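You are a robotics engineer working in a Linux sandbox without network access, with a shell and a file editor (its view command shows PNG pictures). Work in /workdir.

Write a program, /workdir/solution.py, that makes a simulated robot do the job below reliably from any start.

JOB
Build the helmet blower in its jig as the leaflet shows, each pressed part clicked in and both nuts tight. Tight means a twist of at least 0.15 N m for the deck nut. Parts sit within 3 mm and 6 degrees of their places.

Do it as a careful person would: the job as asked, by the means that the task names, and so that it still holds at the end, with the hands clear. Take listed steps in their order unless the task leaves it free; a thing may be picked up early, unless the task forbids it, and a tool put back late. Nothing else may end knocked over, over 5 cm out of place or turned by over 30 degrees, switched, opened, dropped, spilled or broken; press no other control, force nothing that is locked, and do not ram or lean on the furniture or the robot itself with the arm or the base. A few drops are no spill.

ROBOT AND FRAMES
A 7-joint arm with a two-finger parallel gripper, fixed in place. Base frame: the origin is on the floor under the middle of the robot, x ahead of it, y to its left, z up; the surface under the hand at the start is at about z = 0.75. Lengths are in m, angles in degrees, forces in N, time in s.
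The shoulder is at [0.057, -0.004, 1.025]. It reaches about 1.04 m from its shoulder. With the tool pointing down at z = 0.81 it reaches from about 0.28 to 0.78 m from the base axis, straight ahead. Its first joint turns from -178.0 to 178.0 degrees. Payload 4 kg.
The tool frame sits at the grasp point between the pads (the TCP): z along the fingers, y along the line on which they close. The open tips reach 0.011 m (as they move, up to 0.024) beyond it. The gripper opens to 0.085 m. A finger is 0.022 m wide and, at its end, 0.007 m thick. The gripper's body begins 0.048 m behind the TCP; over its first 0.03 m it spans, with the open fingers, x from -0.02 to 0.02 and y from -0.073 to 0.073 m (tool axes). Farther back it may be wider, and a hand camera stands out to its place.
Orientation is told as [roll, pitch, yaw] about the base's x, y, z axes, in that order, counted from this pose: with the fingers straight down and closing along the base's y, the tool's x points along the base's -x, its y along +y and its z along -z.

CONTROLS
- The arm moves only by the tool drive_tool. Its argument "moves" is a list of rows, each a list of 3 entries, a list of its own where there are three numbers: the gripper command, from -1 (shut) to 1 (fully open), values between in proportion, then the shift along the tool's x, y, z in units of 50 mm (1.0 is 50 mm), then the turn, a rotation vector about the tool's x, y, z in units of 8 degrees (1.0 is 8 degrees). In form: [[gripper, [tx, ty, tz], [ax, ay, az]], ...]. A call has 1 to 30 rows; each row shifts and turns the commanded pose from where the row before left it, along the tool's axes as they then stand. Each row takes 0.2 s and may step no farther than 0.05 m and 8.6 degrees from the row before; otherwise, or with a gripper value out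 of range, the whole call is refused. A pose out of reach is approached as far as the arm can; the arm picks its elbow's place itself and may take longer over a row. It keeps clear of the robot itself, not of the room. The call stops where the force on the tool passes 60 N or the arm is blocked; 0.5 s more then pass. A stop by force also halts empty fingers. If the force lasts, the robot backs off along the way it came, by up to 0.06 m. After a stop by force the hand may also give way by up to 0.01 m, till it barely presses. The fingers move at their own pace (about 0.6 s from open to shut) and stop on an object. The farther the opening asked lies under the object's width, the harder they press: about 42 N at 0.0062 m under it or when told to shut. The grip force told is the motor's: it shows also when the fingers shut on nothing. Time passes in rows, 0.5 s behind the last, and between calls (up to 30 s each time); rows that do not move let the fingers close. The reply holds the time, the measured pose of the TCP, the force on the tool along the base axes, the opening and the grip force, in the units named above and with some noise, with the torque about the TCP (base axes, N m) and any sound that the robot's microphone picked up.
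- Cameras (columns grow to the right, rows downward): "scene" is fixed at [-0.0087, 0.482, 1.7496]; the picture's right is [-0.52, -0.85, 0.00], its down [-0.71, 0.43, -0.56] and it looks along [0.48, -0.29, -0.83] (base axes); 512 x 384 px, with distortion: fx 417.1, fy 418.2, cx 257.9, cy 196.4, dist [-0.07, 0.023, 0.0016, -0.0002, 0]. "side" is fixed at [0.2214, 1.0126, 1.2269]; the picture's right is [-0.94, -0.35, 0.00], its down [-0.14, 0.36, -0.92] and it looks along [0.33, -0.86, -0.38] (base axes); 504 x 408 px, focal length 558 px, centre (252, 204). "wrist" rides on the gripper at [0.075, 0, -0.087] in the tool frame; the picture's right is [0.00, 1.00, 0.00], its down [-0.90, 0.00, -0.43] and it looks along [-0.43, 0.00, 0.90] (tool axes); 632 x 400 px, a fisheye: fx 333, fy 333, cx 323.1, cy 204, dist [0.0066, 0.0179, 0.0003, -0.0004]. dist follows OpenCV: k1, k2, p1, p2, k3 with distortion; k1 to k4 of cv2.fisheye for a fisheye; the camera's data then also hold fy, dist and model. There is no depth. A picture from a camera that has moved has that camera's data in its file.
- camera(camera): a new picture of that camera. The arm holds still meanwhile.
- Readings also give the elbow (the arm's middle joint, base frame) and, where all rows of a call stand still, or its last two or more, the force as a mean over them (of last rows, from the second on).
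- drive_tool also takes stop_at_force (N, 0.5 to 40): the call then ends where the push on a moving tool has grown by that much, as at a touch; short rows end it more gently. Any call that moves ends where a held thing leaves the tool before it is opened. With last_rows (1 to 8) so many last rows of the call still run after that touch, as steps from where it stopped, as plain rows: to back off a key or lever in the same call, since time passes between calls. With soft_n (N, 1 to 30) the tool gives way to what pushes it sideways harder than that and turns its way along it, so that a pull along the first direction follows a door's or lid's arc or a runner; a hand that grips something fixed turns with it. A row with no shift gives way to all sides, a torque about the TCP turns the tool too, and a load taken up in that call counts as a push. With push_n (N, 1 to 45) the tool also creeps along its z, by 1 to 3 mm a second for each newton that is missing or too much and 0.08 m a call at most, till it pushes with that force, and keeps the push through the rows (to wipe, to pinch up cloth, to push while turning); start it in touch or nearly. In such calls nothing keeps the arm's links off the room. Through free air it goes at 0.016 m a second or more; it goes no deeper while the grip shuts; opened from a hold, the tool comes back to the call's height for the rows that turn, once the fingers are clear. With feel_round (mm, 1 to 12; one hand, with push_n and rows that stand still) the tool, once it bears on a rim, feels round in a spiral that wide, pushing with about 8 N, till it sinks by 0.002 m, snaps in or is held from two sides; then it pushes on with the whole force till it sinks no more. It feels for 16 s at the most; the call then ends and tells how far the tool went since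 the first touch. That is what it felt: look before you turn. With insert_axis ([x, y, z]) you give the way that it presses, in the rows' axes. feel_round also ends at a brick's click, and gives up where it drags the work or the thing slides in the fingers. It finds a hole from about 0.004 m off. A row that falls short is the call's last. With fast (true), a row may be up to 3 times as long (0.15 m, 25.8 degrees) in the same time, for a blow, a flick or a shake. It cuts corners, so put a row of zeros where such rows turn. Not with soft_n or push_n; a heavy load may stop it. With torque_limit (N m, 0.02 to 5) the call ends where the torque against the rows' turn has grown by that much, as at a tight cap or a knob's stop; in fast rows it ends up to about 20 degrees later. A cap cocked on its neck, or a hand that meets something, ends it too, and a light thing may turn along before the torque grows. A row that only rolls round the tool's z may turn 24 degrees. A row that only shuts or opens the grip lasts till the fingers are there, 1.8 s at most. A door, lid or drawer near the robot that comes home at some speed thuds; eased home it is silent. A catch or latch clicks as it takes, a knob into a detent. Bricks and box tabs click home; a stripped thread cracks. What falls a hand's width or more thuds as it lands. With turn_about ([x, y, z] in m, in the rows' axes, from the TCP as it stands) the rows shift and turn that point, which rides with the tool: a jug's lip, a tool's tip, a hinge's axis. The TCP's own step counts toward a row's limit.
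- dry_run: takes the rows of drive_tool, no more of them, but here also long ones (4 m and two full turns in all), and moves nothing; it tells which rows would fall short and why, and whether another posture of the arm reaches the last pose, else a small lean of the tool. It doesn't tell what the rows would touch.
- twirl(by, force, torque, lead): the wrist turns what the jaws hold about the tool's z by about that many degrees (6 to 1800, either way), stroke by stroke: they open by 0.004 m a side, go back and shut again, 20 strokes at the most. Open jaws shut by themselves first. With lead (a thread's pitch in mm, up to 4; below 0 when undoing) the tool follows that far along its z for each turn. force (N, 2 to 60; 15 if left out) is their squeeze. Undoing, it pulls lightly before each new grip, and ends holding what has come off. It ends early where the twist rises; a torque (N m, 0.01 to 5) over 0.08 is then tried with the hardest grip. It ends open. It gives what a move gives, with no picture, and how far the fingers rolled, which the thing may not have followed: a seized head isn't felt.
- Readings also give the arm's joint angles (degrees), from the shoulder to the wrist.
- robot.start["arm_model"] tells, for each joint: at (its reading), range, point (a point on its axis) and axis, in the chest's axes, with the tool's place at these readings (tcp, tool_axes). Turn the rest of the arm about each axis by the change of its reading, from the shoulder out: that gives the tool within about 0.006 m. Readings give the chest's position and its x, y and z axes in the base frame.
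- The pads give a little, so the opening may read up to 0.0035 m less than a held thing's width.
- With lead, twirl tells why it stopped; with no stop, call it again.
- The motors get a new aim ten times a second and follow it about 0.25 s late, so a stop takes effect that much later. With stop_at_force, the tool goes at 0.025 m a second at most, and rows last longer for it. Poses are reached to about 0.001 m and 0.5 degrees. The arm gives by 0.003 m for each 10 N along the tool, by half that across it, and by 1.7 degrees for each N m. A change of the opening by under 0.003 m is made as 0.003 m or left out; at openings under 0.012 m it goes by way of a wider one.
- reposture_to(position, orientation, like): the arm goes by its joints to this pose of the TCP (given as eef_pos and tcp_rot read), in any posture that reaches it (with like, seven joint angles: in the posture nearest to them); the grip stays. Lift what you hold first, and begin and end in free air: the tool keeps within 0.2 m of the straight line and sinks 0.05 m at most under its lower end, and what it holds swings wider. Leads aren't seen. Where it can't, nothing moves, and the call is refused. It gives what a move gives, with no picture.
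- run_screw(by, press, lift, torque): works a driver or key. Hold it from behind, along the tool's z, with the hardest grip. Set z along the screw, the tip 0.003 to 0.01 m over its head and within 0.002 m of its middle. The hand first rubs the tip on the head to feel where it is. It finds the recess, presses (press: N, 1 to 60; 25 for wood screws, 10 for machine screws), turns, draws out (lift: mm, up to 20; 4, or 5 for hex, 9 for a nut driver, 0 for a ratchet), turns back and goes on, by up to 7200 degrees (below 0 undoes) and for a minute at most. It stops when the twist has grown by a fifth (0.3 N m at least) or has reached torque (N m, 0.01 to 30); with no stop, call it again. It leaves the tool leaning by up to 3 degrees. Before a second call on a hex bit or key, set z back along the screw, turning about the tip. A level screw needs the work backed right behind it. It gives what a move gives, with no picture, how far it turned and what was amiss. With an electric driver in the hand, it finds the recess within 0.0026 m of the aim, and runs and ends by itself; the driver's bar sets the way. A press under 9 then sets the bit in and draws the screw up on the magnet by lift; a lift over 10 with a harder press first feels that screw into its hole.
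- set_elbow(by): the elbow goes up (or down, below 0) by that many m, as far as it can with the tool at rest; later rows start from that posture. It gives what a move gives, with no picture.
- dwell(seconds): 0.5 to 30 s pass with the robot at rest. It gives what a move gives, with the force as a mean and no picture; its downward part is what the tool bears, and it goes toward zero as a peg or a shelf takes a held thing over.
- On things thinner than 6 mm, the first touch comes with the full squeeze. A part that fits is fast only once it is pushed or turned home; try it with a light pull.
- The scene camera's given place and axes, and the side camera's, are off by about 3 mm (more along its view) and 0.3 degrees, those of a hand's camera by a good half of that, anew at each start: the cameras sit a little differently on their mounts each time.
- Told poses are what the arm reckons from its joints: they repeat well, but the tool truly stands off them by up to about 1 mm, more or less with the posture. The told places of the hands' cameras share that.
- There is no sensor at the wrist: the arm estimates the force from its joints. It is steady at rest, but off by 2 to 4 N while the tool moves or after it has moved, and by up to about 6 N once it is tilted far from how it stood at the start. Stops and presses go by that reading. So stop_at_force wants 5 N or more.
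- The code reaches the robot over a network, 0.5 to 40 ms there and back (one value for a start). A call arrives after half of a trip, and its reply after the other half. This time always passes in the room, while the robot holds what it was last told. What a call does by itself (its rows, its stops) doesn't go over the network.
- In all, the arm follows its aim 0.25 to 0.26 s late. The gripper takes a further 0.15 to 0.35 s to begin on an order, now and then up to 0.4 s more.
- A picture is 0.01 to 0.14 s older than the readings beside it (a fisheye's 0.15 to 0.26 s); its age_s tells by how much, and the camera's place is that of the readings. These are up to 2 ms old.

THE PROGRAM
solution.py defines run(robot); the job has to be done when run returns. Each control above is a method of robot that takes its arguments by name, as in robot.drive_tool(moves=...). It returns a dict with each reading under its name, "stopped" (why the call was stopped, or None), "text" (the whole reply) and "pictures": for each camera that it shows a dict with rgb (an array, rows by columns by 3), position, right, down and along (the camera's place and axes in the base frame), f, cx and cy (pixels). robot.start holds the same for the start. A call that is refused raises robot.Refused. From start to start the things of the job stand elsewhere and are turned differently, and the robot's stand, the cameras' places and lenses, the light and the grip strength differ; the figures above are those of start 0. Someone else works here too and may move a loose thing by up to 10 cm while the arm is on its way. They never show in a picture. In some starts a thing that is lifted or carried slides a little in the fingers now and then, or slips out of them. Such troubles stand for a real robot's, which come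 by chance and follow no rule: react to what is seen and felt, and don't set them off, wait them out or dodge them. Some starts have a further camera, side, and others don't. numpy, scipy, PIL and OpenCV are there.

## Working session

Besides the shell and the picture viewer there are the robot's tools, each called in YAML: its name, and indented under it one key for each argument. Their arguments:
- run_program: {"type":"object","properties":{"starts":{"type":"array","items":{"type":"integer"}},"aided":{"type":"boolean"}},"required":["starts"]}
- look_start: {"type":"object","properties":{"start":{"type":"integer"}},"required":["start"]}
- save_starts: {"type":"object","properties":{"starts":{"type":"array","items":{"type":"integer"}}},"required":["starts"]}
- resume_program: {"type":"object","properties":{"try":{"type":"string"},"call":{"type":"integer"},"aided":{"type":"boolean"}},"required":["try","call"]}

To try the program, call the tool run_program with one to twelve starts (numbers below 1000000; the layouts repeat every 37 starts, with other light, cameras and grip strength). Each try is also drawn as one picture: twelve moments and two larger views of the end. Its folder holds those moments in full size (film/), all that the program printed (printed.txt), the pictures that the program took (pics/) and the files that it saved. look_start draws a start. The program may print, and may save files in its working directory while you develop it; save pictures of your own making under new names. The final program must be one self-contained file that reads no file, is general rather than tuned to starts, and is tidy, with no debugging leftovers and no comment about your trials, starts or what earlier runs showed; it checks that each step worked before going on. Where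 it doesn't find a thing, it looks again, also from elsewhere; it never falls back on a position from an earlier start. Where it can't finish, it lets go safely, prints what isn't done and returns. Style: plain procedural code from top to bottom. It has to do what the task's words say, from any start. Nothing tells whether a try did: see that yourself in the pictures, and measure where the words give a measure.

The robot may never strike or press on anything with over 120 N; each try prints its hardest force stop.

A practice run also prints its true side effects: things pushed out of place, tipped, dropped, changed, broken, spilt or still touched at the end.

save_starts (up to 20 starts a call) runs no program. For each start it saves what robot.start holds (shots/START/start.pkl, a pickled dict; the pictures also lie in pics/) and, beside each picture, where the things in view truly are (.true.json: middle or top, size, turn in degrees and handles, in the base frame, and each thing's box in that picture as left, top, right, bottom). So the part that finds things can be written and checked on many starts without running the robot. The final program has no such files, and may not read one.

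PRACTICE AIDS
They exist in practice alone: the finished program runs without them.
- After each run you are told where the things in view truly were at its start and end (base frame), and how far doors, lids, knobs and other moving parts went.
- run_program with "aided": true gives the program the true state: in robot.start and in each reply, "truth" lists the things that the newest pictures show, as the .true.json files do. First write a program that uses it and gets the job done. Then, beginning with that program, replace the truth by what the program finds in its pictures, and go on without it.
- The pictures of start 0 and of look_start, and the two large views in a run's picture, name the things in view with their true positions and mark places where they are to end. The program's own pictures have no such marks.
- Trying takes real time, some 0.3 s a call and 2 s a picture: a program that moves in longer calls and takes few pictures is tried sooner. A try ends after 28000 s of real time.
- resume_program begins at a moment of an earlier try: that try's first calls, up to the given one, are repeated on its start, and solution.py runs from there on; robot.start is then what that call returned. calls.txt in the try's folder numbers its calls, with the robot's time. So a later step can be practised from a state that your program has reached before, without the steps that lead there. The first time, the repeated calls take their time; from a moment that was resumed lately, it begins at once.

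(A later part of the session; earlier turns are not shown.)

```bash
cd /workdir && cat src/10_geometry.py src/20_models.py src/30_arm.py
```

```text
import functools
import itertools
import types

import cv2
import numpy as np
from scipy.spatial.transform import Rotation

MM = 0.001
UP = np.array([0.0, 0.0, 1.0])
BENCH_HEIGHT = 0.75


# ---------------------------------------------------------------- poses (4 x 4, base frame, m)

def pose(p=(0, 0, 0), R=None):
    T = np.eye(4)
    T[:3, 3] = p
    if R is not None:
        T[:3, :3] = R
    return T


def shift(x=0.0, y=0.0, z=0.0):
    return pose((x, y, z))


def turn(axis, degrees):
    """A turn about 'x', 'y' or 'z'."""
    T = np.eye(4)
    i, j = {"x": (1, 2), "y": (2, 0), "z": (0, 1)}[axis]
    T[i, i] = T[j, j] = np.cos(np.radians(degrees))
    T[j, i] = np.sin(np.radians(degrees))
    T[i, j] = -T[j, i]
    return T


def twist(v):
    """The pose of a shift (m) and a rotation vector (radians)."""
    return pose(v[:3], Rotation.from_rotvec(v[3:]).as_matrix())


def untwist(T):
    return np.r_[T[:3, 3], Rotation.from_matrix(T[:3, :3]).as_rotvec()]


def inv(T):
    return pose(-T[:3, :3].T @ T[:3, 3], T[:3, :3].T)


def apply(T, points):
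    return np.asarray(points) @ T[:3, :3].T + T[:3, 3]


def norm(v):
    return np.sqrt(np.sum(np.square(v), axis=-1))


def unit(v):
    return v / (norm(v)[..., None] + 1e-12)


def wrap(degrees):
    return (degrees + 180.0) % 360.0 - 180.0


def heading(v):
    return np.degrees(np.arctan2(v[1], v[0]))


def angle_between(a, b):
    return np.degrees(np.arccos(np.clip(np.dot(unit(a), unit(b)), -1, 1)))


# ---------------------------------------------------------------- shapes

def box(dx, dy, z0, z1, at=(0, 0), corner=0.0, wall=0.0):
    """An upright prism with rounded corners, hollow if it has a wall. Sizes are given in mm."""
    return np.array([at[0], at[1], z0, z1, dx / 2, dy / 2, corner, wall]) * MM


def rod(diameter, z0, z1, at=(0, 0), wall=0.0):
    return box(diameter, diameter, z0, z1, at, diameter / 2, wall)


def outline(prism, inset, step):
    """Points round a prism's section, and the outward normals there."""
    x, y, _, _, hx, hy, corner, _ = prism
    r = max(corner - inset, 0.0)
    a, b = hx - inset - r, hy - inset - r
    points, normals = [], []
    for quarter, (sx, sy) in enumerate(((1, 1), (-1, 1), (-1, -1), (1, -1))):
        n = int(np.ceil(r * np.pi / 2 / step)) + 1 if r > 1e-6 else 0
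        angles = (quarter + (np.arange(n) + 0.5) / max(n, 1)) * np.pi / 2
        arc = np.c_[np.cos(angles), np.sin(angles)]
        points.append([x + sx * a, y + sy * b] + r * arc)
        normals.append(arc)
        side = np.array([(0, 1), (-1, 0), (0, -1), (1, 0)][quarter], float)
        half, out = (a, b + r) if quarter % 2 == 0 else (b, a + r)
        n = int(round(2 * half / step))
        along = ((np.arange(n) + 0.5) / max(n, 1) * 2 - 1) * half
        points.append([x, y] + side * out + along[:, None] * [-side[1], side[0]])
        normals.append(np.tile(side, (n, 1)))
    return np.vstack(points), np.vstack(normals)


def section_distance(prism, x, y):
    """Signed distance in the plane from a prism's outer outline."""
    qx = np.abs(x - prism[0]) - prism[4] + prism[6]
    qy = np.abs(y - prism[1]) - prism[5] + prism[6]
    return np.hypot(np.maximum(qx, 0), np.maximum(qy, 0)) + np.minimum(np.maximum(qx, qy), 0) - prism[6]


def distance(solids, points):
    """Signed distance of points from a set of prisms, in the prisms' frame."""
    best = np.full(points.shape[:-1], np.inf)
    for prism in solids:
        d = section_distance(prism, points[..., 0], points[..., 1])
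        if prism[7]:
            d = np.abs(d + prism[7] / 2) - prism[7] / 2
        h = np.maximum(prism[2] - points[..., 2], points[..., 2] - prism[3])
        best = np.minimum(best, np.hypot(np.maximum(d, 0), np.maximum(h, 0)) + np.minimum(np.maximum(d, h), 0))
    return best


def hidden(solids, points, eye, margin=-0.15 * MM):
    """Which points the prisms hide from the eye; all in the prisms' frame."""
    out = np.zeros(len(points), bool)
    if not len(solids) or not len(points):
        return out
    way = eye - points
    way[np.abs(way) < 1e-9] = 1e-9
    s = np.asarray(solids)
    low = np.c_[s[:, 0] - s[:, 4], s[:, 1] - s[:, 5], s[:, 2]] - margin
    high = np.c_[s[:, 0] + s[:, 4], s[:, 1] + s[:, 5], s[:, 3]] + margin
    ta, tb = (low[:, None] - points) / way, (high[:, None] - points) / way
    t0 = np.maximum(np.minimum(ta, tb).max(2), 0)
    t1 = np.minimum(np.maximum(ta, tb).min(2), 1)
    k, i = np.nonzero(t0 < t1)
    t = t0[k, i] + np.linspace(0, 1, 7)[:, None] * (t1[k, i] - t0[k, i])
    d = section_distance(s[k].T, points[i, 0] + t * way[i, 0], points[i, 1] + t * way[i, 1])
    out[i[(d.min(0) < margin) & ((s[k, 7] == 0) | (d.max(0) > -s[k, 7] - margin))]] = True
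    return out


def line_samples(a, b, step):
    n = max(1, int(round(norm(b - a) / step)))
    points = a + ((np.arange(n) + 0.5) / n)[:, None] * (b - a)
    return points, np.tile(unit(b - a), (n, 1))


def shape(drawn, holes=(), lines=(), plain=(), bulk=(), step=2.0):
    """A thing's model. drawn: prisms whose edges show; holes: rims on a face; lines: further edges (mm);
    plain: prisms that hide things but show no edges; bulk: prisms that only the hand has to keep clear of."""
    step *= MM
    edges = [line_samples(np.array(a) * MM, np.array(b) * MM, step) for a, b in lines]
    rims = [(p, 0.0, p[2:4]) for p in drawn] + [(p, p[7], p[2:4]) for p in drawn if p[7]]
    for prism, inset, heights in rims + [(p, 0.0, p[3:4]) for p in holes]:
        xy, n = outline(prism, inset, step)
        for z in heights:
            edges.append((np.c_[xy, np.full(len(xy), z)], np.c_[-n[:, 1], n[:, 0], np.zeros(len(xy))]))
        if prism[6] <= inset and len(heights) == 2:
            for sx, sy in itertools.product((-1, 1), repeat=2):
                c = prism[:2] + [sx * (prism[4] - inset), sy * (prism[5] - inset)]
                edges.append(line_samples(np.r_[c, prism[2]], np.r_[c, prism[3]], step))
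    room = list(drawn) + list(plain) + list(bulk)
    skin = []
    for prism in room:
        xy = outline(prism, 0.0, max(4 * MM, prism[4] / 8))[0]
        for z in np.linspace(prism[2], prism[3], 2 + int((prism[3] - prism[2]) / 0.012)):
            skin.append(np.c_[xy, np.full(len(xy), z)])
    skin = np.vstack(skin)
    middle = (skin.min(0) + skin.max(0)) / 2
    weight = np.average([[0, 0, p[2:4].mean()] for p in room], 0, [p[4] * p[5] * (p[3] - p[2]) for p in room])
    return dict(points=np.vstack([e[0] for e in edges]), tangents=np.vstack([e[1] for e in edges]),
                rounded=[p for p in drawn if p[6] > 0], solids=list(drawn) + list(plain), room=room,
                step=step, skin=skin, middle=middle, weight=weight, reach=norm(skin - middle).max())


def visible_edges(model, eye):
    """The points and tangents of the edges and outlines that an eye sees, in the model's frame."""
    edges = [(model["points"], model["tangents"])]
    for x, y, z0, z1, hx, hy, r, _ in model["rounded"]:
        for sx, sy in itertools.product((-1, 1), repeat=2):
            cx, cy = x + sx * (hx - r), y + sy * (hy - r)
            far = np.hypot(eye[0] - cx, eye[1] - cy)
            if far > r * 1.05:
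                for side in (-1, 1):
                    a = np.arctan2(eye[1] - cy, eye[0] - cx) + side * np.arccos(r / far)
                    if np.cos(a) * sx > 0 and np.sin(a) * sy > 0:
                        c = [cx + r * np.cos(a), cy + r * np.sin(a)]
                        edges.append(line_samples(np.array(c + [z0]), np.array(c + [z1]), model["step"]))
    points, tangents = np.vstack([e[0] for e in edges]), np.vstack([e[1] for e in edges])
    keep = ~hidden(model["solids"], points, eye) & (np.abs((unit(eye - points) * tangents).sum(1)) < 0.97)
    return points[keep], tangents[keep]


# ---------------------------------------------------------------- the parts (mm, z up from the foot)

def strokes(corners, copies=1):
    """The lines through these corners, repeated round the z axis."""
    lines = []
    for k in range(copies):
        c = apply(turn("z", 360 / copies * k), corners)
        lines += list(zip(c, c[1:]))
    return lines


FAN_BLADES = strokes([(9, 3.1, 1.4), (27.1, 3.1, 1.4), (27.1, -3.1, 9.9), (9, -3.1, 9.9)], 7)
GUARD_RIBS = [line for y in (-1.7, 1.7) for line in strokes(
    [(25.6 * np.cos(a), y, 18.8 + 16.2 * np.sin(a)) for a in np.radians([10, 30, 45, 60, 75])], 8)]
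FILTER_PANELS = strokes([(6, -31, 4), (6, 31, 4), (6, 31, 44), (6, -31, 44), (6, -31, 4)], 2)

CORNERS = [(70, 47), (-70, 47), (70, -47), (-70, -47)]
STUDS = [(52, 0), (-52, 0)]
SLOTS = [(71, 0), (-71, 0)]
TIMER_AT, CUTOUT_AT = (30, -44), (-30, -44)
FLOOR, RIM, DECK_TOP = 4.0, 18.0, 62.0

SHAPES = {
    "base": shape([box(170, 124.2, 0, RIM, corner=12.5, wall=3.3), rod(37, FLOOR, 11.8, wall=3.3),
                   box(27.8, 25.8, FLOOR, 11.8, TIMER_AT, wall=2.55), box(29.7, 19.8, FLOOR, 11.8, CUTOUT_AT, wall=2.55)]
                  + [box(17.9, 75.8, FLOOR, 16, at, wall=2.55) for at in SLOTS]
                  + [rod(5.5, FLOOR, 71, at) for at in STUDS]
                  + [box(101.5, 9.6, 0, 11.6, (0, y)) for y in (-65.7, 65.7)]
                  + [box(9.6, 31.8, 0, 11.6, (x, 0)) for x in (-90.7, 90.7)],
                  plain=[box(169, 123, 0, FLOOR, corner=12.5)], step=3.5),
    "motor": shape([rod(29.2, 0, 28), rod(5, 28, 41.5)], step=1.5),
    "fan": shape([rod(18, 0, 20.3)], lines=FAN_BLADES, plain=[rod(16, 20, 21.5)], bulk=[rod(54.5, 0.5, 10.5)], step=1.5),
    "filter": shape([box(12, 70, 0, 48)], lines=FILTER_PANELS),
    "timer": shape([box(21.4, 19.6, 0, 39.8), rod(5.8, 39.8, 68.8)], step=1.5),
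    "cutout": shape([box(23.4, 13.6, 0, 27.7)], step=1.5),
    "deck": shape([box(170.3, 124.2, 0, 44, corner=12.6), rod(50, 44, 59, wall=4.1)]
                  + [rod(6.6, 44, 53, at) for at in CORNERS],
                  holes=[rod(6.2, 0, 44, at) for at in STUDS] + [rod(6.6, 0, 44, TIMER_AT), rod(31, 0, 44)], step=3.0),
    "nut": shape([rod(22, 0, 12)], holes=[rod(5.2, 0, 12), rod(5.2, 0, 0)], step=1.2),
    "wheel": shape([rod(22.9, 0, 10.2)], holes=[rod(19.9, 0, 13.7)], plain=[rod(19.5, 10, 13.6)], step=1.2),
    "heater": shape([rod(41.5, 0, 30, wall=6.2)], step=1.5),
    "duct": shape([rod(57, 0, 90, wall=3.25)]),
    "guard": shape([rod(56.6, 7.7, 18.8, wall=7), rod(49.4, 0, 7.7, wall=3.4)], lines=GUARD_RIBS,
                   plain=[rod(43.4, 2, 17, wall=0.9)], bulk=[rod(48, 18, 27), rod(36, 27, 33), rod(20, 33, 36.5)], step=1.5),
    "prop": shape([rod(13.1, 0, 71), rod(17.6, 75.5, 80.4)], holes=[rod(10, 0, 85.2)],
                  plain=[rod(13, 71, 82), rod(9.5, 82, 85)], step=1.5),
}

# Each kind's hue (degrees; None for greys), the turn about its axis after which it looks the same (0: any),
# whether it is the same upside down, and the ways it may rest: the usual ones, then those after a fall.
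UPRIGHT, FLAT, EDGE, INVERTED = np.eye(4), turn("y", 90) @ turn("z", 90), turn("y", 90), turn("y", 180)
KINDS = {name: types.SimpleNamespace(hue=hue, spin=spin, flips=flips, rests=rests) for name, hue, spin, flips, *rests in (
    ("deck", None, 360, False, [UPRIGHT]),
    ("duct", 182, 0, True, [UPRIGHT, FLAT]),
    ("prop", 48, 0, False, [UPRIGHT], [FLAT]),
    ("filter", None, 180, True, [UPRIGHT, EDGE], [FLAT]),
    ("heater", None, 0, True, [UPRIGHT], [FLAT]),
    ("guard", None, 45, False, [UPRIGHT]),
    ("fan", None, 360 / 7, False, [UPRIGHT], [INVERTED]),
    ("timer", 222, 180, False, [UPRIGHT, FLAT, EDGE]),
    ("cutout", 0, 180, True, [UPRIGHT, FLAT, EDGE]),
    ("wheel", 24, 0, False, [UPRIGHT], [FLAT, INVERTED]),
    ("motor", None, 0, False, [UPRIGHT, FLAT]),
    ("nut", None, 0, True, [UPRIGHT], [FLAT]))}

# The bench round the jig, in the jig's frame: x along the mat, y away from the robot, z up from the mat.
MAT = box(882, 165, -6, 0)
BENCH = [(np.eye(4), shape([MAT], plain=[box(1250, 460, -40, -6, (0, -95)), box(1250, 500, -40, -12, (0, 385))], step=5)),
         (np.eye(4), shape([box(17.6, 75.8, 0, 9.5, (x, 40), wall=2.5) for x in (135, 180)], step=5)),
         (shift(-0.408, 0.102, -0.006) @ turn("x", -30), shape([box(430, 10, 0, 310, (0, 5))], step=20)),
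         (np.eye(4), shape([rod(76, -10, 52, (205, 158)), box(50, 60, -10, 22, (265, 150)),
                            box(100, 180, -10, 4, (330, 185)), box(230, 180, -10, 12, (530, 200)),
                            rod(290, -10, 290, (215, 385)), box(150, 200, -10, 140, (-75, 390)),
                            box(260, 260, -10, 200, (540, 410))], step=20))]


# ---------------------------------------------------------------- the hand (tool frame)

WIDEST = 0.085
CAMERA_AT = np.array([0.075, 0.0, -0.087])


def fingertip(opening):
    """How far the tips stand out beyond the TCP at this opening."""
    return np.sqrt(0.0575 ** 2 - (opening / 2 - 0.0057) ** 2) - 0.033


def link(a, b, width, thickness):
    d = b - a
    return (shift(0, *a * MM) @ turn("x", -np.degrees(np.arctan2(*d))),
            [box(width, thickness, -0.3 * thickness, norm(d) + 0.3 * thickness)])


def fingers(opening):
    """The two finger linkages as (pose, prisms)."""
    half, tip = opening / MM / 2, fingertip(opening) / MM
    root, pivot = np.array([13.2, -77.5]), np.array([half + 7.5, tip - 44.5])
    swing = np.arctan2(37, 44) - np.arctan2(*(pivot - root))
    outer = pivot + [18, -6.5]
    crank = np.array([30.6, -83.5]) + 31.7 * np.array([np.cos(swing - 0.12), np.sin(swing - 0.12)])
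    out = [(np.eye(4), [box(22, 7, tip - 37.5, tip, (0, s * (half + 3.5))) for s in (1, -1)]
            + [box(15, 7, tip - 42, tip - 10, (0, s * (half + 10))) for s in (1, -1)])]
    for m in (np.array([1, 1]), np.array([-1, 1])):
        out += [link(m * pivot, m * outer, 27, 12), link(m * root, m * pivot, 39, 12), link(m * outer, m * crank, 27, 11)]
    return out


HAND_BODY = [(np.eye(4), [box(28, 40, -100, -49), box(32, 80, -100, -62), rod(76, -140, -100),
                          box(24, 30, -122, -83, (-41, 0)), box(50, 96, -166, -141, (55, 0)), rod(92, -320, -140)]),
             (pose(CAMERA_AT) @ turn("y", -25.5), [box(28, 28, -27, 1)])]


def surface(bodies, step):
    """Points on the sides and lower ends of the hand's prisms."""
    out = []
    for T, prisms in bodies:
        for p in prisms:
            xy = np.vstack([outline(p, 0.0, step)[0], p[:2] + (p[4:6] - 0.3 * p[6]) * [(1, 1), (1, -1), (-1, 1), (-1, -1)]])
            out += [apply(T, np.c_[xy, np.full(len(xy), z)]) for z in np.linspace(p[2], p[3], 2 + int((p[3] - p[2]) / step))]
            for inset in np.arange(step, min(p[4:6]), step):
                xy = outline(p, inset, step)[0]
                out.append(apply(T, np.c_[xy, np.full(len(xy), p[3])]))
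    return np.vstack(out)


@functools.lru_cache(maxsize=None)
def hand_points(opening_mm):
    linkage = fingers(opening_mm * MM)
    return np.vstack([surface(linkage[:1], 3 * MM), surface(linkage[1:], 6 * MM), surface(HAND_BODY, 10 * MM)])


# ---------------------------------------------------------------- the arm

# What the program knows: the last reading, the commanded pose and opening, the jig, the parts, what is held.
S = types.SimpleNamespace()
DOWN = pose(R=np.diag([-1.0, 1.0, -1.0]))


class Trouble(Exception):
    """A step went wrong in a way that asks for a new look and another try."""


def take_reading(reply):
    S.reply = reply
    S.tool = pose(reply["eef_pos"], Rotation.from_euler("xyz", reply["tcp_rot"], degrees=True).as_matrix()) @ DOWN
    S.width = reply["gripper_width"]
    return reply


def begin(robot):
    S.robot = robot
    take_reading(robot.start)
    S.aim, S.opening = S.tool, WIDEST
    arm = robot.start["arm_model"]
    point = np.array(arm["point"])
    S.shoulder = np.r_[point[0, :2], point[1, 2]] + robot.start["chest position"]
    S.upper_arm, S.forearm = norm(point[3] - point[1]), norm(point[5] - point[3])
    S.hand_length = norm(arm["tcp"] - point[5])
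    S.mount = np.eye(4)
    S.jig, S.parts, S.held, S.hold = None, [], None, None


def azimuth(p):
    return heading(p[:2] - S.shoulder[:2])


def lean_and_wrist(T):
    """A tool pose as its lean from straight down (a rotation vector) and the wrist's turn in degrees,
    which is 0 with the camera on the side away from the robot."""
    axis = np.cross(-UP, T[:3, 2])
    lean = unit(axis) * np.arctan2(norm(axis), -T[2, 2])
    level = Rotation.from_rotvec(-lean).apply(T[:3, 0])
    return lean, wrap(heading(level) - azimuth(T[:3, 3]))


def tool_at(p, wrist=0.0, lean=(0.0, 0.0, 0.0)):
    p = np.asarray(p, float)
    return twist(np.r_[p, lean]) @ turn("z", azimuth(p) + wrist + 180) @ DOWN


def strain(T):
    """0 for an easy pose of the arm, growing toward its limits, infinite beyond them."""
    to_wrist = T[:3, 3] - S.hand_length * T[:3, 2] - S.shoulder
    d, flat = norm(to_wrist), norm(to_wrist[:2])
    longest = S.upper_arm + S.forearm - 0.012
    if not 0.29 < d < longest or flat < 0.22:
        return np.inf
    droop = np.arccos((S.forearm ** 2 + d * d - S.upper_arm ** 2) / (2 * S.forearm * d))
    slope = np.arctan2(to_wrist[2], flat) - droop
    bend = angle_between(np.r_[to_wrist[:2] / flat * np.cos(slope), np.sin(slope)], T[:3, 2])
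    lean, wrist = lean_and_wrist(T)
    widest = 165 - 0.8 * np.degrees(norm(lean))
    if bend > 110 or abs(wrist) > widest:
        return np.inf
    return (wrist / widest) ** 4 + max(0.0, d - longest + 0.02) / 0.02 + max(0.0, bend - 95) / 15


def between(a, b, step, spin):
    """Poses from a to b: a straight line, with the wrist turning the way that its joint allows."""
    (lean_a, wrist_a), (lean_b, wrist_b) = lean_and_wrist(a), lean_and_wrist(b)
    if abs(wrist_a - wrist_b) > 340:
        wrist_b = wrist_a + wrap(wrist_b - wrist_a)
    yaw_a = azimuth(a[:3, 3]) + wrist_a
    yaw = wrap(azimuth(b[:3, 3]) - azimuth(a[:3, 3])) + wrist_b - wrist_a
    whole = np.degrees(norm(lean_b - lean_a)) + abs(yaw)
    n = max(1, int(np.ceil(max(norm(b[:3, 3] - a[:3, 3]) / step, whole / spin))))
    return [twist(np.r_[a[:3, 3] + f * (b[:3, 3] - a[:3, 3]), lean_a + f * (lean_b - lean_a)])
            @ turn("z", yaw_a + f * yaw + 180) @ DOWN for f in np.arange(1, n + 1) / n]


def row(step=np.eye(4)):
    v = untwist(step)
    return [float(np.clip(2 * S.opening / WIDEST - 1, -1, 1)), (v[:3] / 0.05).tolist(), (np.degrees(v[3:]) / 8).tolist()]


def fell_short(reply):
    return bool(reply["stopped"]) or "out of reach" in reply["text"]


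def move(*goals, step=0.045, settle=0, **options):
    """Drives through the goals in turn. Returns whether the tool got there unhindered."""
    path = [S.aim]
    for goal in goals:
        path += between(path[-1], goal, step, 8.0)
    path += [path[-1]] * settle
    for i in range(1, len(path), 30):
        part = path[i - 1:i + 30]
        reply = take_reading(S.robot.drive_tool(moves=[row(inv(a) @ b) for a, b in zip(part, part[1:])], **options))
        miss = untwist(inv(part[-1]) @ S.tool)
        if fell_short(reply) or norm(miss[:3]) > 0.004 or norm(miss[3:]) > 0.04:
            S.aim = S.tool
            return False
        S.aim = part[-1] @ twist(0.25 * miss)
    return True


def stay(rows=1, **options):
    """A call whose rows stand still."""
    reply = take_reading(S.robot.drive_tool(moves=[row()] * rows, **options))
    if options or reply["stopped"]:
        S.aim = S.tool
    return reply


def set_opening(opening):
    S.opening = opening
    return stay()


def raised(T, height):
    return shift(0, 0, height) @ T
```

```bash
cd /workdir && cat src/40_vision.py src/45_search.py src/47_detect.py
```

```text
# ---------------------------------------------------------------- pictures

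def project(view, points):
    """Pixels of points given in the camera's frame."""
    x, y, z = points[..., 0], points[..., 1], points[..., 2]
    k = view["dist"]
    if view["model"] == "fisheye":
        r = np.hypot(x, y) + 1e-12
        t = np.arctan2(r, z)
        t2 = t * t
        s = t * (1 + t2 * (k[0] + t2 * (k[1] + t2 * (k[2] + t2 * k[3])))) / r
        a, b = x * s, y * s
    else:
        a, b = np.clip(x / np.maximum(z, 1e-3), -1.2, 1.2), np.clip(y / np.maximum(z, 1e-3), -1.2, 1.2)
        r2 = a * a + b * b
        s = 1 + r2 * (k[0] + r2 * (k[1] + r2 * k[4]))
        a, b = a * s + 2 * k[2] * a * b + k[3] * (r2 + 2 * a * a), b * s + k[2] * (r2 + 2 * b * b) + 2 * k[3] * a * b
    return np.stack([view["f"] * a + view["cx"], view["fy"] * b + view["cy"]], -1)


def make_view(picture):
    view = {"fy": picture["f"], "dist": np.zeros(5), "model": "radial", **picture}
    axes = Rotation.from_matrix(np.array([picture["right"], picture["down"], picture["along"]], float).T)
    view["told"] = view["T"] = pose(picture["position"], axes.as_matrix())
    view["image"] = cv2.GaussianBlur(16 * np.sqrt(np.asarray(picture["rgb"], np.float32)), (0, 0), 0.6)
    view["grain"] = float(np.percentile(norm(np.diff(view["image"][::4], axis=1)), 40))
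    view["hand"] = []
    return view


def look():
    """A picture from the wrist camera, with the camera's place corrected and the fingers' places noted."""
    view = make_view(S.robot.camera(camera="wrist")["pictures"]["wrist"])
    view["T"], view["tool"] = view["told"] @ S.mount, S.tool
    view["hand"] = [(S.tool @ T, prisms) for T, prisms in fingers(S.width)]
    return view


def sample(image, pixels):
    pixels = pixels.astype(np.float32)
    return cv2.remap(image, pixels[..., 0], pixels[..., 1], cv2.INTER_LINEAR, borderMode=cv2.BORDER_REPLICATE)


def in_sight(view, points, blockers):
    """Which points (base frame) lie in the picture with no finger or other thing in the way."""
    eye = view["T"][:3, 3]
    pixels = project(view, apply(inv(view["T"]), points))
    ok = np.all((pixels > 6) & (pixels < np.array(view["image"].shape[1::-1]) - 7), axis=1)
    nearer = points + 3 * MM * unit(eye - points)
    for T, prisms in view["hand"] + blockers:
        i = np.nonzero(ok)[0]
        back = inv(T)
        ok[i] = ~hidden(prisms, apply(back, nearer[i]), apply(back, eye), 1.0 * MM)
    return ok


def blockers_near(point, skip=()):
    return [(T, model["solids"]) for T, model in things(skip)
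            if norm(apply(T, model["middle"]) - point) < model["reach"] + 0.15]


def things(skip=()):
    """Pose and model of all that stands on the bench, as far as it is known."""
    known = [part for part in S.parts if part.T is not None and part is not S.held and part.name not in skip]
    return [(part.T, SHAPES[part.kind]) for part in known]


# ---------------------------------------------------------------- fitting models to edges

def edges_in_view(model, T, view, blockers):
    points, tangents = visible_edges(model, apply(inv(T), view["T"][:3, 3]))
    ok = in_sight(view, apply(T, points), blockers)
    return points[ok], tangents[ok]


def nearest_edges(view, pixels, normals, span):
    """How far along its normal each pixel lies from an edge in the picture, and how clear that edge is."""
    s = np.arange(-span - 3, span + 3.01, 0.5)
    line = pixels[:, None] + s[None, :, None] * normals[:, None]
    side = np.c_[-normals[:, 1], normals[:, 0]][:, None]
    profile = sum(sample(view["image"], line + o * side) for o in (-1.5, 0, 1.5)) / 3
    slope = norm(profile[:, 2:] - profile[:, :-2])
    mid = slope[:, 5:-5]
    sharp = np.maximum(mid - np.minimum(slope[:, :-10], slope[:, 10:]) - view["grain"], 0)
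    merit = ((mid >= slope[:, 4:-6]) & (mid > slope[:, 6:-4])) * sharp / (sharp + 3) * np.exp(-(s[6:-6] / span) ** 2)
    i, k = np.arange(len(pixels)), merit.argmax(1)
    a, b, c = slope[i, k + 4], slope[i, k + 5], slope[i, k + 6]
    offset = s[k + 6] + np.clip(0.25 * (a - c) / np.minimum(a - 2 * b + c, -1e-6), -0.5, 0.5)
    return offset, (merit[i, k] > 0) * sharp[i, k] / (sharp[i, k] + 1.5)


def edge_equations(view, points, tangents, span):
    """For edge points in the base frame: their misses in pixels, their weights, and the misses' gradients."""
    back = inv(view["T"])
    pixels = project(view, apply(back, points))
    slopes = np.stack([project(view, apply(back, points + 1e-5 * e)) - pixels for e in np.eye(3)], 1) / 1e-5
    along = unit(np.einsum("ni,nij->nj", tangents, slopes))
    normals = np.c_[-along[:, 1], along[:, 0]]
    return (*nearest_edges(view, pixels, normals, span), np.einsum("nij,nj->ni", slopes, normals))


def robust_step(A, miss, weight, prior, offset, span):
    x = np.zeros(A.shape[1])
    for _ in range(4):
        w = weight / (1 + ((miss - A @ x) / (0.3 * span)) ** 2)
        x = np.linalg.solve((A.T * w) @ A + np.diag(prior ** -2.0), (A.T * w) @ miss - offset * prior ** -2.0)
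    return x


def leeway(shifts_mm, turns_degrees):
    return np.r_[np.broadcast_to(shifts_mm, 3) * MM, np.radians(np.broadcast_to(turns_degrees, 3))]


def borne_out(support, slopes):
    """The share of edges that have support, in the level direction where it is least and in all, averaged."""
    facing = (unit(slopes[:, :2]) @ [np.cos(np.arange(8) * np.pi / 8), np.sin(np.arange(8) * np.pi / 8)]) ** 4
    return (support.mean() + (support @ facing / (facing.sum(0) + 0.5)).min()) / 2


def fit(model, guess, views, prior, blockers=(), spans=(6, 4, 3, 2, 1.5, 1.5), axes=np.eye(3)):
    """Draws a model from a guessed pose onto the edges in the views; prior is its leeway along and about the axes.
    Returns the pose and the share of the model's edges that the pictures bear out."""
    frame = pose(apply(guess, model["middle"]), axes)
    x, T, share = np.zeros(6), guess, 0.0
    for span in spans:
        rows = []
        for view in views:
            points, tangents = edges_in_view(model, T, view, list(blockers))
            if len(points) > 8:
                points = apply(T, points)
                miss, weight, slope = edge_equations(view, points, tangents @ T[:3, :3].T, span)
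                arm = points - apply(T, model["middle"])
                rows.append(np.c_[slope @ axes, np.cross(arm, slope) @ axes, miss, weight])
        if not rows:
            return guess, 0.0
        rows = np.vstack(rows)
        step = robust_step(rows[:, :6], rows[:, 6], rows[:, 7] * min(1.0, 150 / len(rows)), prior, x, span)
        share = borne_out(rows[:, 7] * np.exp(-(rows[:, 6] - rows[:, :6] @ step) ** 2), rows[:, :3] @ axes.T)
        x += step
        T = frame @ twist(x) @ inv(frame) @ guess
    return T, share


def calibrate_camera(views, guess):
    """Finds the jig and the wrist camera's seat on its mount together, from several views of the base."""
    model, prior = SHAPES["base"], np.r_[leeway((20, 20, 1), (0.1, 0.1, 5)), leeway(2, 0.2)]
    x, T = np.zeros(12), guess
    for span in (6, 5, 4, 3, 2, 1.5, 1.5):
        rows = []
        for view in views:
            view["T"] = view["told"] @ twist(x[6:])
            points, tangents = edges_in_view(model, T, view, [])
            points = apply(T, points)
            miss, weight, slope = edge_equations(view, points, tangents @ T[:3, :3].T, span)
            own, eye = view["T"][:3, :3], view["T"][:3, 3]
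            rows.append(np.c_[slope, np.cross(points - T[:3, 3], slope),
                              -slope @ own, -np.cross(points - eye, slope) @ own, miss, weight])
        rows = np.vstack(rows)
        x += robust_step(rows[:, :12], rows[:, 12], rows[:, 13] * 500 / len(rows), prior, x, span)
        T = pose(guess[:3, 3] + x[:3], twist(x[:6])[:3, :3] @ guess[:3, :3])
    S.mount = twist(x[6:])
    for view in views:
        view["T"] = view["told"] @ S.mount
    return T


# ---------------------------------------------------------------- finding the jig

def guess_jig(view):
    """Where a view shows the long pale mat on the dark bench with the dark base at its middle: (score, pose)."""
    cell = 0.006
    u, v = np.meshgrid(np.arange(-1.1, 1.1, cell), np.arange(0.2, 0.85, cell))
    grey = cv2.GaussianBlur(np.log(view["image"].mean(2) + 10), (0, 0), 0.7)

    def line(rise, length, du, dv):
        mean = cv2.blur(rise, (int(length[0] / cell) | 1, int(length[1] / cell) | 1))
        return np.roll(mean, (-round(dv / cell), -round(du / cell)), (0, 1))

    best = (-np.inf, None)
    for yaw in np.arange(0, 360, 1.5):
        frame = shift(*S.shoulder[:2], BENCH_HEIGHT + 0.006) @ turn("z", yaw)
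        pixels = project(view, apply(inv(view["T"]) @ frame, np.dstack([u, v, 0 * u])))
        seen = np.all((pixels > 0) & (pixels < grey.shape[::-1]), axis=2)
        flat = np.where(seen, sample(grey, pixels), np.nan)
        rise_v, rise_u = (np.nan_to_num(np.clip((np.roll(flat, -1, a) - np.roll(flat, 1, a)) / 0.15, -1, 1)) for a in (0, 1))
        score = (2 * line(rise_v, (0.86, 0), 0, -0.083) - line(rise_v, (0.86, 0), 0, 0.083)
                 + 0.5 * (line(rise_u, (0, 0.15), -0.441, 0) - line(rise_u, (0, 0.15), 0.441, 0))
                 + 0.5 * (line(rise_u, (0, 0.11), 0.09, 0) - line(rise_u, (0, 0.11), -0.09, 0))
                 - line(np.abs(rise_v), (0.8, 0.08), 0, -0.16))
        score[(np.hypot(u, v) > 0.75) | (v < 0.3)] = -np.inf
        i = np.unravel_index(score.argmax(), score.shape)
        if score[i] > best[0]:
            best = (score[i], frame @ shift(u[i], v[i]))
    return best


# ---------------------------------------------------------------- searching for a model near a guess

def edge_maps(view):
    """How clearly an edge of each of eight directions runs through or right by each pixel."""
    if "maps" not in view:
        smooth = cv2.GaussianBlur(view["image"], (0, 0), 0.7)
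        gx, gy = cv2.Sobel(smooth, -1, 1, 0) / 8, cv2.Sobel(smooth, -1, 0, 1) / 8
        a, b = (gx * gx - gy * gy).sum(2), 2 * (gx * gy).sum(2)
        power, direction = np.hypot(a, b), np.arctan2(b, a) / 2
        clear = power / (power + max(4.0, 8 * np.median(power)))
        maps = [cv2.dilate(clear * np.cos(direction - k * np.pi / 8) ** 10, np.ones((3, 3))) for k in range(8)]
        view["maps"] = (255 * np.array([cv2.GaussianBlur(m.astype(np.float32), (0, 0), 0.7) for m in maps])).astype(np.uint8)
    return view["maps"]


def slide(model, T, views, shifts, blockers=(), most=90):
    """How well the model's edges meet those of the views, for each level shift of the pose T."""
    total, count = np.zeros(len(shifts)), 0.0
    for view in views:
        points, tangents = visible_edges(model, apply(inv(T), view["T"][:3, 3]))
        every = max(1, len(points) // most)
        points, tangents = apply(T, points[::every]), tangents[::every] @ T[:3, :3].T
        ok = in_sight(view, points, list(blockers))
        if not ok.any():
            continue
        back, points = inv(view["T"]), points[ok]
        pixels = project(view, apply(back, points))
        dx, dy, along = ((project(view, apply(back, points + 1e-4 * d)) - pixels) / 1e-4
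                         for d in (np.eye(3)[0], np.eye(3)[1], tangents[ok]))
        bins = np.round(np.arctan2(along[:, 0], -along[:, 1]) / (np.pi / 8)).astype(int) % 8
        maps = edge_maps(view)
        u, v = (np.clip(pixels[:, k, None] + dx[:, k, None] * shifts[:, 0] + dy[:, k, None] * shifts[:, 1] + 0.5,
                        0, maps.shape[2 - k] - 1).astype(int) for k in (0, 1))
        total += maps[bins[:, None], v, u].sum(0) / 255 / len(ok)
        count += ok.mean()
    return total / (count + 0.15)


def square_of_shifts(radius, cell):
    side = np.arange(-np.ceil(radius / cell), np.ceil(radius / cell) + 1) * cell
    return np.array(list(itertools.product(side, side)))


def best_match(model, guesses, views, radius, cell, blockers=()):
    """Slides each guessed pose about and returns the outcomes as (score, pose), best first."""
    shifts = square_of_shifts(radius, cell)
    found = []
    for T in guesses:
        scores = slide(model, T, views, shifts, blockers)
        found.append((scores.max(), shift(*shifts[scores.argmax()]) @ T))
    return sorted(found, key=lambda item: -item[0])


# ---------------------------------------------------------------- finding the parts

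CELL = 1.5 * MM
LEVELS = np.r_[-6:33:3, 33:94:6] * MM
FIELD = np.dstack(np.meshgrid(np.arange(-0.66, 0.66, CELL), np.arange(-0.39, 0.27, CELL))).astype(np.float32)


def ground(points):
    """The bench's height under points in the jig's frame."""
    return np.where(section_distance(MAT, points[..., 0], points[..., 1]) < 0, 0.0, MAT[2])


def settled(model, T):
    """The pose lowered onto the bench, and tipped over the mat's edge if it would not stay on it."""
    T = inv(S.jig) @ T
    middle = apply(T, model["weight"])
    over = np.abs(middle[:2]) - MAT[4:6]
    outward = np.sign(middle) * np.eye(3)[over.argmax()]
    options = []
    for tip in np.arange(0, 38, 2) if 0 < over.max() < model["reach"] else [0]:
        tipped = twist(np.r_[middle, np.radians(tip) * np.cross(UP, outward)]) @ shift(*-middle) @ T
        skin = apply(tipped, model["skin"])
        options.append(raised(tipped, (ground(skin) - skin[:, 2]).max()))
    return S.jig @ min(options, key=lambda option: apply(option, model["weight"])[2])


def hue_map(view, hue):
    """Where the view shows that hue, or no strong colour for None."""
    if "hsv" not in view:
        view["hsv"] = cv2.cvtColor(cv2.GaussianBlur(np.ascontiguousarray(view["rgb"]), (0, 0), 0.8), cv2.COLOR_RGB2HSV)
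    h, s, v = cv2.split(view["hsv"])
    strong = (s > 85) & (v > 30)
    if hue is None:
        return (~strong).astype(np.float32)
    return strong * cv2.LUT(h, (np.abs(wrap(2.0 * np.arange(256) - hue)) < 14).astype(np.float32))


def finger_mask(view):
    free = np.zeros(view["image"].shape[:2], np.float32)
    free[4:-4, 4:-4] = 1
    for T, prisms in view["hand"]:
        for x, y, z0, z1, hx, hy, _, _ in prisms:
            corners = list(itertools.product((x - hx, x + hx), (y - hy, y + hy), (z0, z1)))
            pixels = project(view, apply(inv(view["T"]) @ T, corners))
            cv2.fillConvexPoly(free, cv2.convexHull(pixels.astype(np.int32)), 0)
    return cv2.erode(free, np.ones((15, 15)))


def level_layer(views, height, measure):
    """The mean over the views of what measure makes of each, laid onto the plane that high over the mat."""
    coarse = FIELD[3::8, 3::8] + 0.5 * CELL
    points = apply(S.jig, np.dstack([coarse, np.full(coarse.shape[:2], height)]))
    total, weights = 0.0, np.zeros(FIELD.shape[:2] + (1,), np.float32)
    for view in views:
        steep = unit(view["T"][:3, 3] - points)[..., 2]
        rows, columns = np.nonzero(steep > 0.68)
        if not len(rows):
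            continue
        if "free" not in view:
            view["free"] = finger_mask(view)
        part = np.s_[rows.min():rows.max() + 1, columns.min():columns.max() + 1]
        pixels = cv2.resize(project(view, apply(inv(view["T"]), points[part])).astype(np.float32), None, fx=8, fy=8)
        weight = sample(view["free"], pixels) * cv2.resize(np.clip(5 * (steep[part] - 0.68), 0, 1), None, fx=8, fy=8)
        values = measure(view, pixels) * weight[..., None].astype(np.float32)
        if np.isscalar(total):
            total = np.zeros(FIELD.shape[:2] + values.shape[2:], np.float32)
        part = np.s_[8 * rows.min():8 * rows.max() + 8, 8 * columns.min():8 * columns.max() + 8]
        total[part] += values
        weights[part] += weight[..., None]
    return total / (weights + 0.2)


def edge_directions(view, pixels):
    """The edges as vectors at twice the angle of their normals, of length 1 where they are clear."""
    flat = cv2.GaussianBlur(sample(view["image"], pixels), (0, 0), 0.6)
    gx, gy = (cv2.Sobel(flat, -1, *order, scale=0.125) for order in ((1, 0), (0, 1)))
    add = np.ones((1, 3), np.float32)
    a, b = cv2.transform(gx * gx - gy * gy, add), cv2.transform(2 * gx * gy, add)
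    scale = 1 / (cv2.magnitude(a, b) + 2 + 2 * view["grain"] ** 2)
    return cv2.merge([a * scale, b * scale])


def resting_poses(kind, rests):
    """The kind's poses on a level floor, at all its different yaws, with its middle over the origin."""
    model, spin = SHAPES[kind], KINDS[kind].spin
    for rest in rests:
        skin = apply(rest, model["skin"] - model["middle"])
        period = spin if abs(rest[2, 2]) > 0.5 else 180 if KINDS[kind].flips else 360
        count = int(np.ceil(np.radians(period) * norm(skin[:, :2]).max() / max(3 * MM, model["reach"] / 22)))
        for yaw in np.arange(max(count, 1)) * period / max(count, 1):
            yield yaw, shift(0, 0, -skin[:, 2].min()) @ turn("z", yaw) @ rest @ shift(*-model["middle"])


def likely_poses(kind, rests, edges, allowed, number):
    """The places among the allowed cells where level edges lie as this kind's would, best first."""
    model, cells = SHAPES[kind], np.flatnonzero(allowed)
    best, which, poses = np.zeros(len(cells), np.float32), np.zeros(len(cells), int), list(resting_poses(kind, rests))
    spots = FIELD.reshape(-1, 2)[cells]
    sunk = np.digitize(section_distance(MAT, *spots.T), [1 * MM, 10 * MM])
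    for k, (yaw, T) in enumerate(poses):
        points, tangents = visible_edges(model, apply(inv(T), (0, 0, 0.3)))
        points, tangents = apply(T, points), tangents @ T[:3, :3].T
        level = np.flatnonzero(np.abs(tangents[:, 2]) < 0.5)
        along = np.abs(tangents[level] @ turn("z", yaw)[:3, 0]) > 0.7
        sums, alive = np.zeros((2, len(cells)), np.float32), np.arange(len(cells))
        for n in range(24):
            for k_sum, group in enumerate((level[along], level[~along])):
                i = group[int(n * 0.618 % 1 * len(group))]
                x, y = np.round(points[i, :2] / CELL).astype(int)
                layers = np.abs(LEVELS[:, None] - points[i, 2] + [0, 3 * MM, 6 * MM]).argmin(0) * allowed.size
                found = edges.take(cells[alive] + layers[sunk[alive]] + y * FIELD.shape[1] + x, mode="clip").view(np.int8)
                double = 2 * np.radians(heading(tangents[i]))
                sums[k_sum] -= found[::2] * np.float32(np.cos(double) / 127) + found[1::2] * np.float32(np.sin(double) / 127)
            score = (sums.min(0) + sums.mean(0)) / (2 * n + 2)
            if n in (3, 9):
                alive, sums = alive[score > 0.08], sums[:, score > 0.08]
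        better = score > best[alive]
        best[alive[better]], which[alive[better]] = score[better], k
    out = []
    while len(out) < number and len(cells) and best.max() > 0.12:
        i = best.argmax()
        out.append((best[i], S.jig @ shift(*spots[i]) @ poses[which[i]][1]))
        best[norm(spots - spots[i]) < 0.012] = 0
    return out


def views_of(point, views, blockers, most=4):
    """The nearest views that show the point."""
    seen = [view for view in views if in_sight(view, point[None], blockers)[0]]
    return sorted(seen, key=lambda view: norm(view["T"][:3, 3] - point))[:most]


def colour_share(kind, T, views, blockers):
    model, seen = SHAPES[kind], []
    points = apply(T, model["skin"] + 1.5 * MM * unit(model["middle"] - model["skin"]))
    for view in views:
        pixels = project(view, apply(inv(view["T"]), points))[None]
        seen += list(sample(hue_map(view, KINDS[kind].hue), pixels)[0][in_sight(view, points, blockers)])
    return np.mean(seen) if seen else 0.0


def look_alikes(kind, T):
    """The pose and those that are easily taken for it."""
    body = shift(0, 0, SHAPES[kind]["solids"][0][2:4].mean())
    others = {"deck": [turn("z", 180)], "timer": [turn("z", 90)]}.get(kind, [])
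    if kind in ("timer", "motor") and abs(T[2, 2]) < 0.5:
        others += [INVERTED] + [INVERTED @ other for other in others]
    return [T] + [T @ body @ other @ inv(body) for other in others]


def examine(kind, guess, views, skip=()):
    """Fits a kind near a guessed resting pose: (how well it is borne out, pose)."""
    model, middle = SHAPES[kind], apply(guess, SHAPES[kind]["middle"])
    blockers = blockers_near(middle, skip)
    views = views_of(apply(settled(model, guess), model["middle"]) + 0.3 * model["reach"] * UP, views, blockers)
    outward = np.sign(apply(inv(S.jig), middle)[:2])
    starts = []
    for T in look_alikes(kind, guess):
        for nudge in (0, -3 * MM, 3 * MM):
            move_by = S.jig[:3, :2] @ (nudge * outward)
            start = shift(*-move_by) @ settled(model, shift(*move_by) @ T)
            if all(norm(untwist(inv(start) @ other) * [100, 100, 100, 2, 2, 2]) > 0.2 for other in starts):
                starts.append(start)
    best = (0.0, guess)
    for start in starts:
        start = best_match(model, [start], views, 3 * MM, 0.75 * MM, blockers)[0][1]
        T, share = fit(model, start, views, leeway((4, 4, 1.5), (4, 4, 8)), blockers, (4, 3, 2, 1.5))
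        best = max(best, (share, T), key=lambda item: item[0])
    return best[0] * min(1.0, colour_share(kind, best[1], views, blockers) / 0.5), best[1]


def free_cells(reach):
    """Where on the bench the middle of a thing could be that reaches at least that far to all sides."""
    coarse = FIELD[1::4, 1::4]
    free = (np.abs(coarse[..., 0]) < 0.58) & (coarse[..., 1] > -0.31) & (coarse[..., 1] < 0.18)
    for T, model in things() + [(S.jig @ T, model) for T, model in BENCH[2:]]:
        near = free & (norm(coarse - apply(inv(S.jig) @ T, model["middle"])[:2]) < model["reach"] + reach)
        points = apply(S.jig, np.c_[coarse[near], np.full(near.sum(), 0.003)])
        filled = [np.r_[prism[:7], 0] for prism in model["room"]]
        free[near] = ~hidden(filled, apply(inv(T), points), apply(inv(T), S.jig[:3, 3] + 100 * UP), reach)
    return cv2.resize(free.astype(np.uint8), None, fx=4, fy=4, interpolation=cv2.INTER_NEAREST) > 0


def find_parts(views, enough=0.4):
    """Looks in the views for every part whose place is not known."""
    edges = np.array([(127 * cv2.GaussianBlur(level_layer(views, z, edge_directions), (0, 0), 0.7)).astype(np.int8)
                      for z in LEVELS])
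    strength = norm(edges[5] / 127).astype(np.float32)

    @functools.lru_cache(maxsize=1)
    def colour(hue):
        return level_layer(views, 0.012, lambda view, pixels: sample(hue_map(view, hue), pixels)[..., None])

    for kind, traits in KINDS.items():
        for rests in traits.rests:
            wanted = [part for part in S.parts if part.kind == kind and part.T is None]
            if not wanted:
                break
            model = SHAPES[kind]
            width = int(2 * min(model["reach"], 0.03) / CELL) | 1
            busy = cv2.blur(strength, (width, width))
            allowed = free_cells(0.003) & (cv2.blur(colour(traits.hue), (width, width)) > (0.4 if traits.hue is None else 0.06))
            allowed[::2, ::2] = allowed[1::2, 1::2] = False
            guesses = likely_poses(kind, rests, edges.view(np.int16), allowed & (busy > 0.05), len(wanted) + 9)
            found = []
            for _, T in guesses:
                if sum(share > 0.52 for share, _ in found) < len(wanted):
                    found.append(examine(kind, T, views))
            debug(kind, guesses, found)  #D
            for share, T in sorted(found, key=lambda item: -item[0]):
                if wanted and share > enough and gap(apply(T, model["skin"]), things()) > -0.003:
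                    wanted.pop(0).T = T
```

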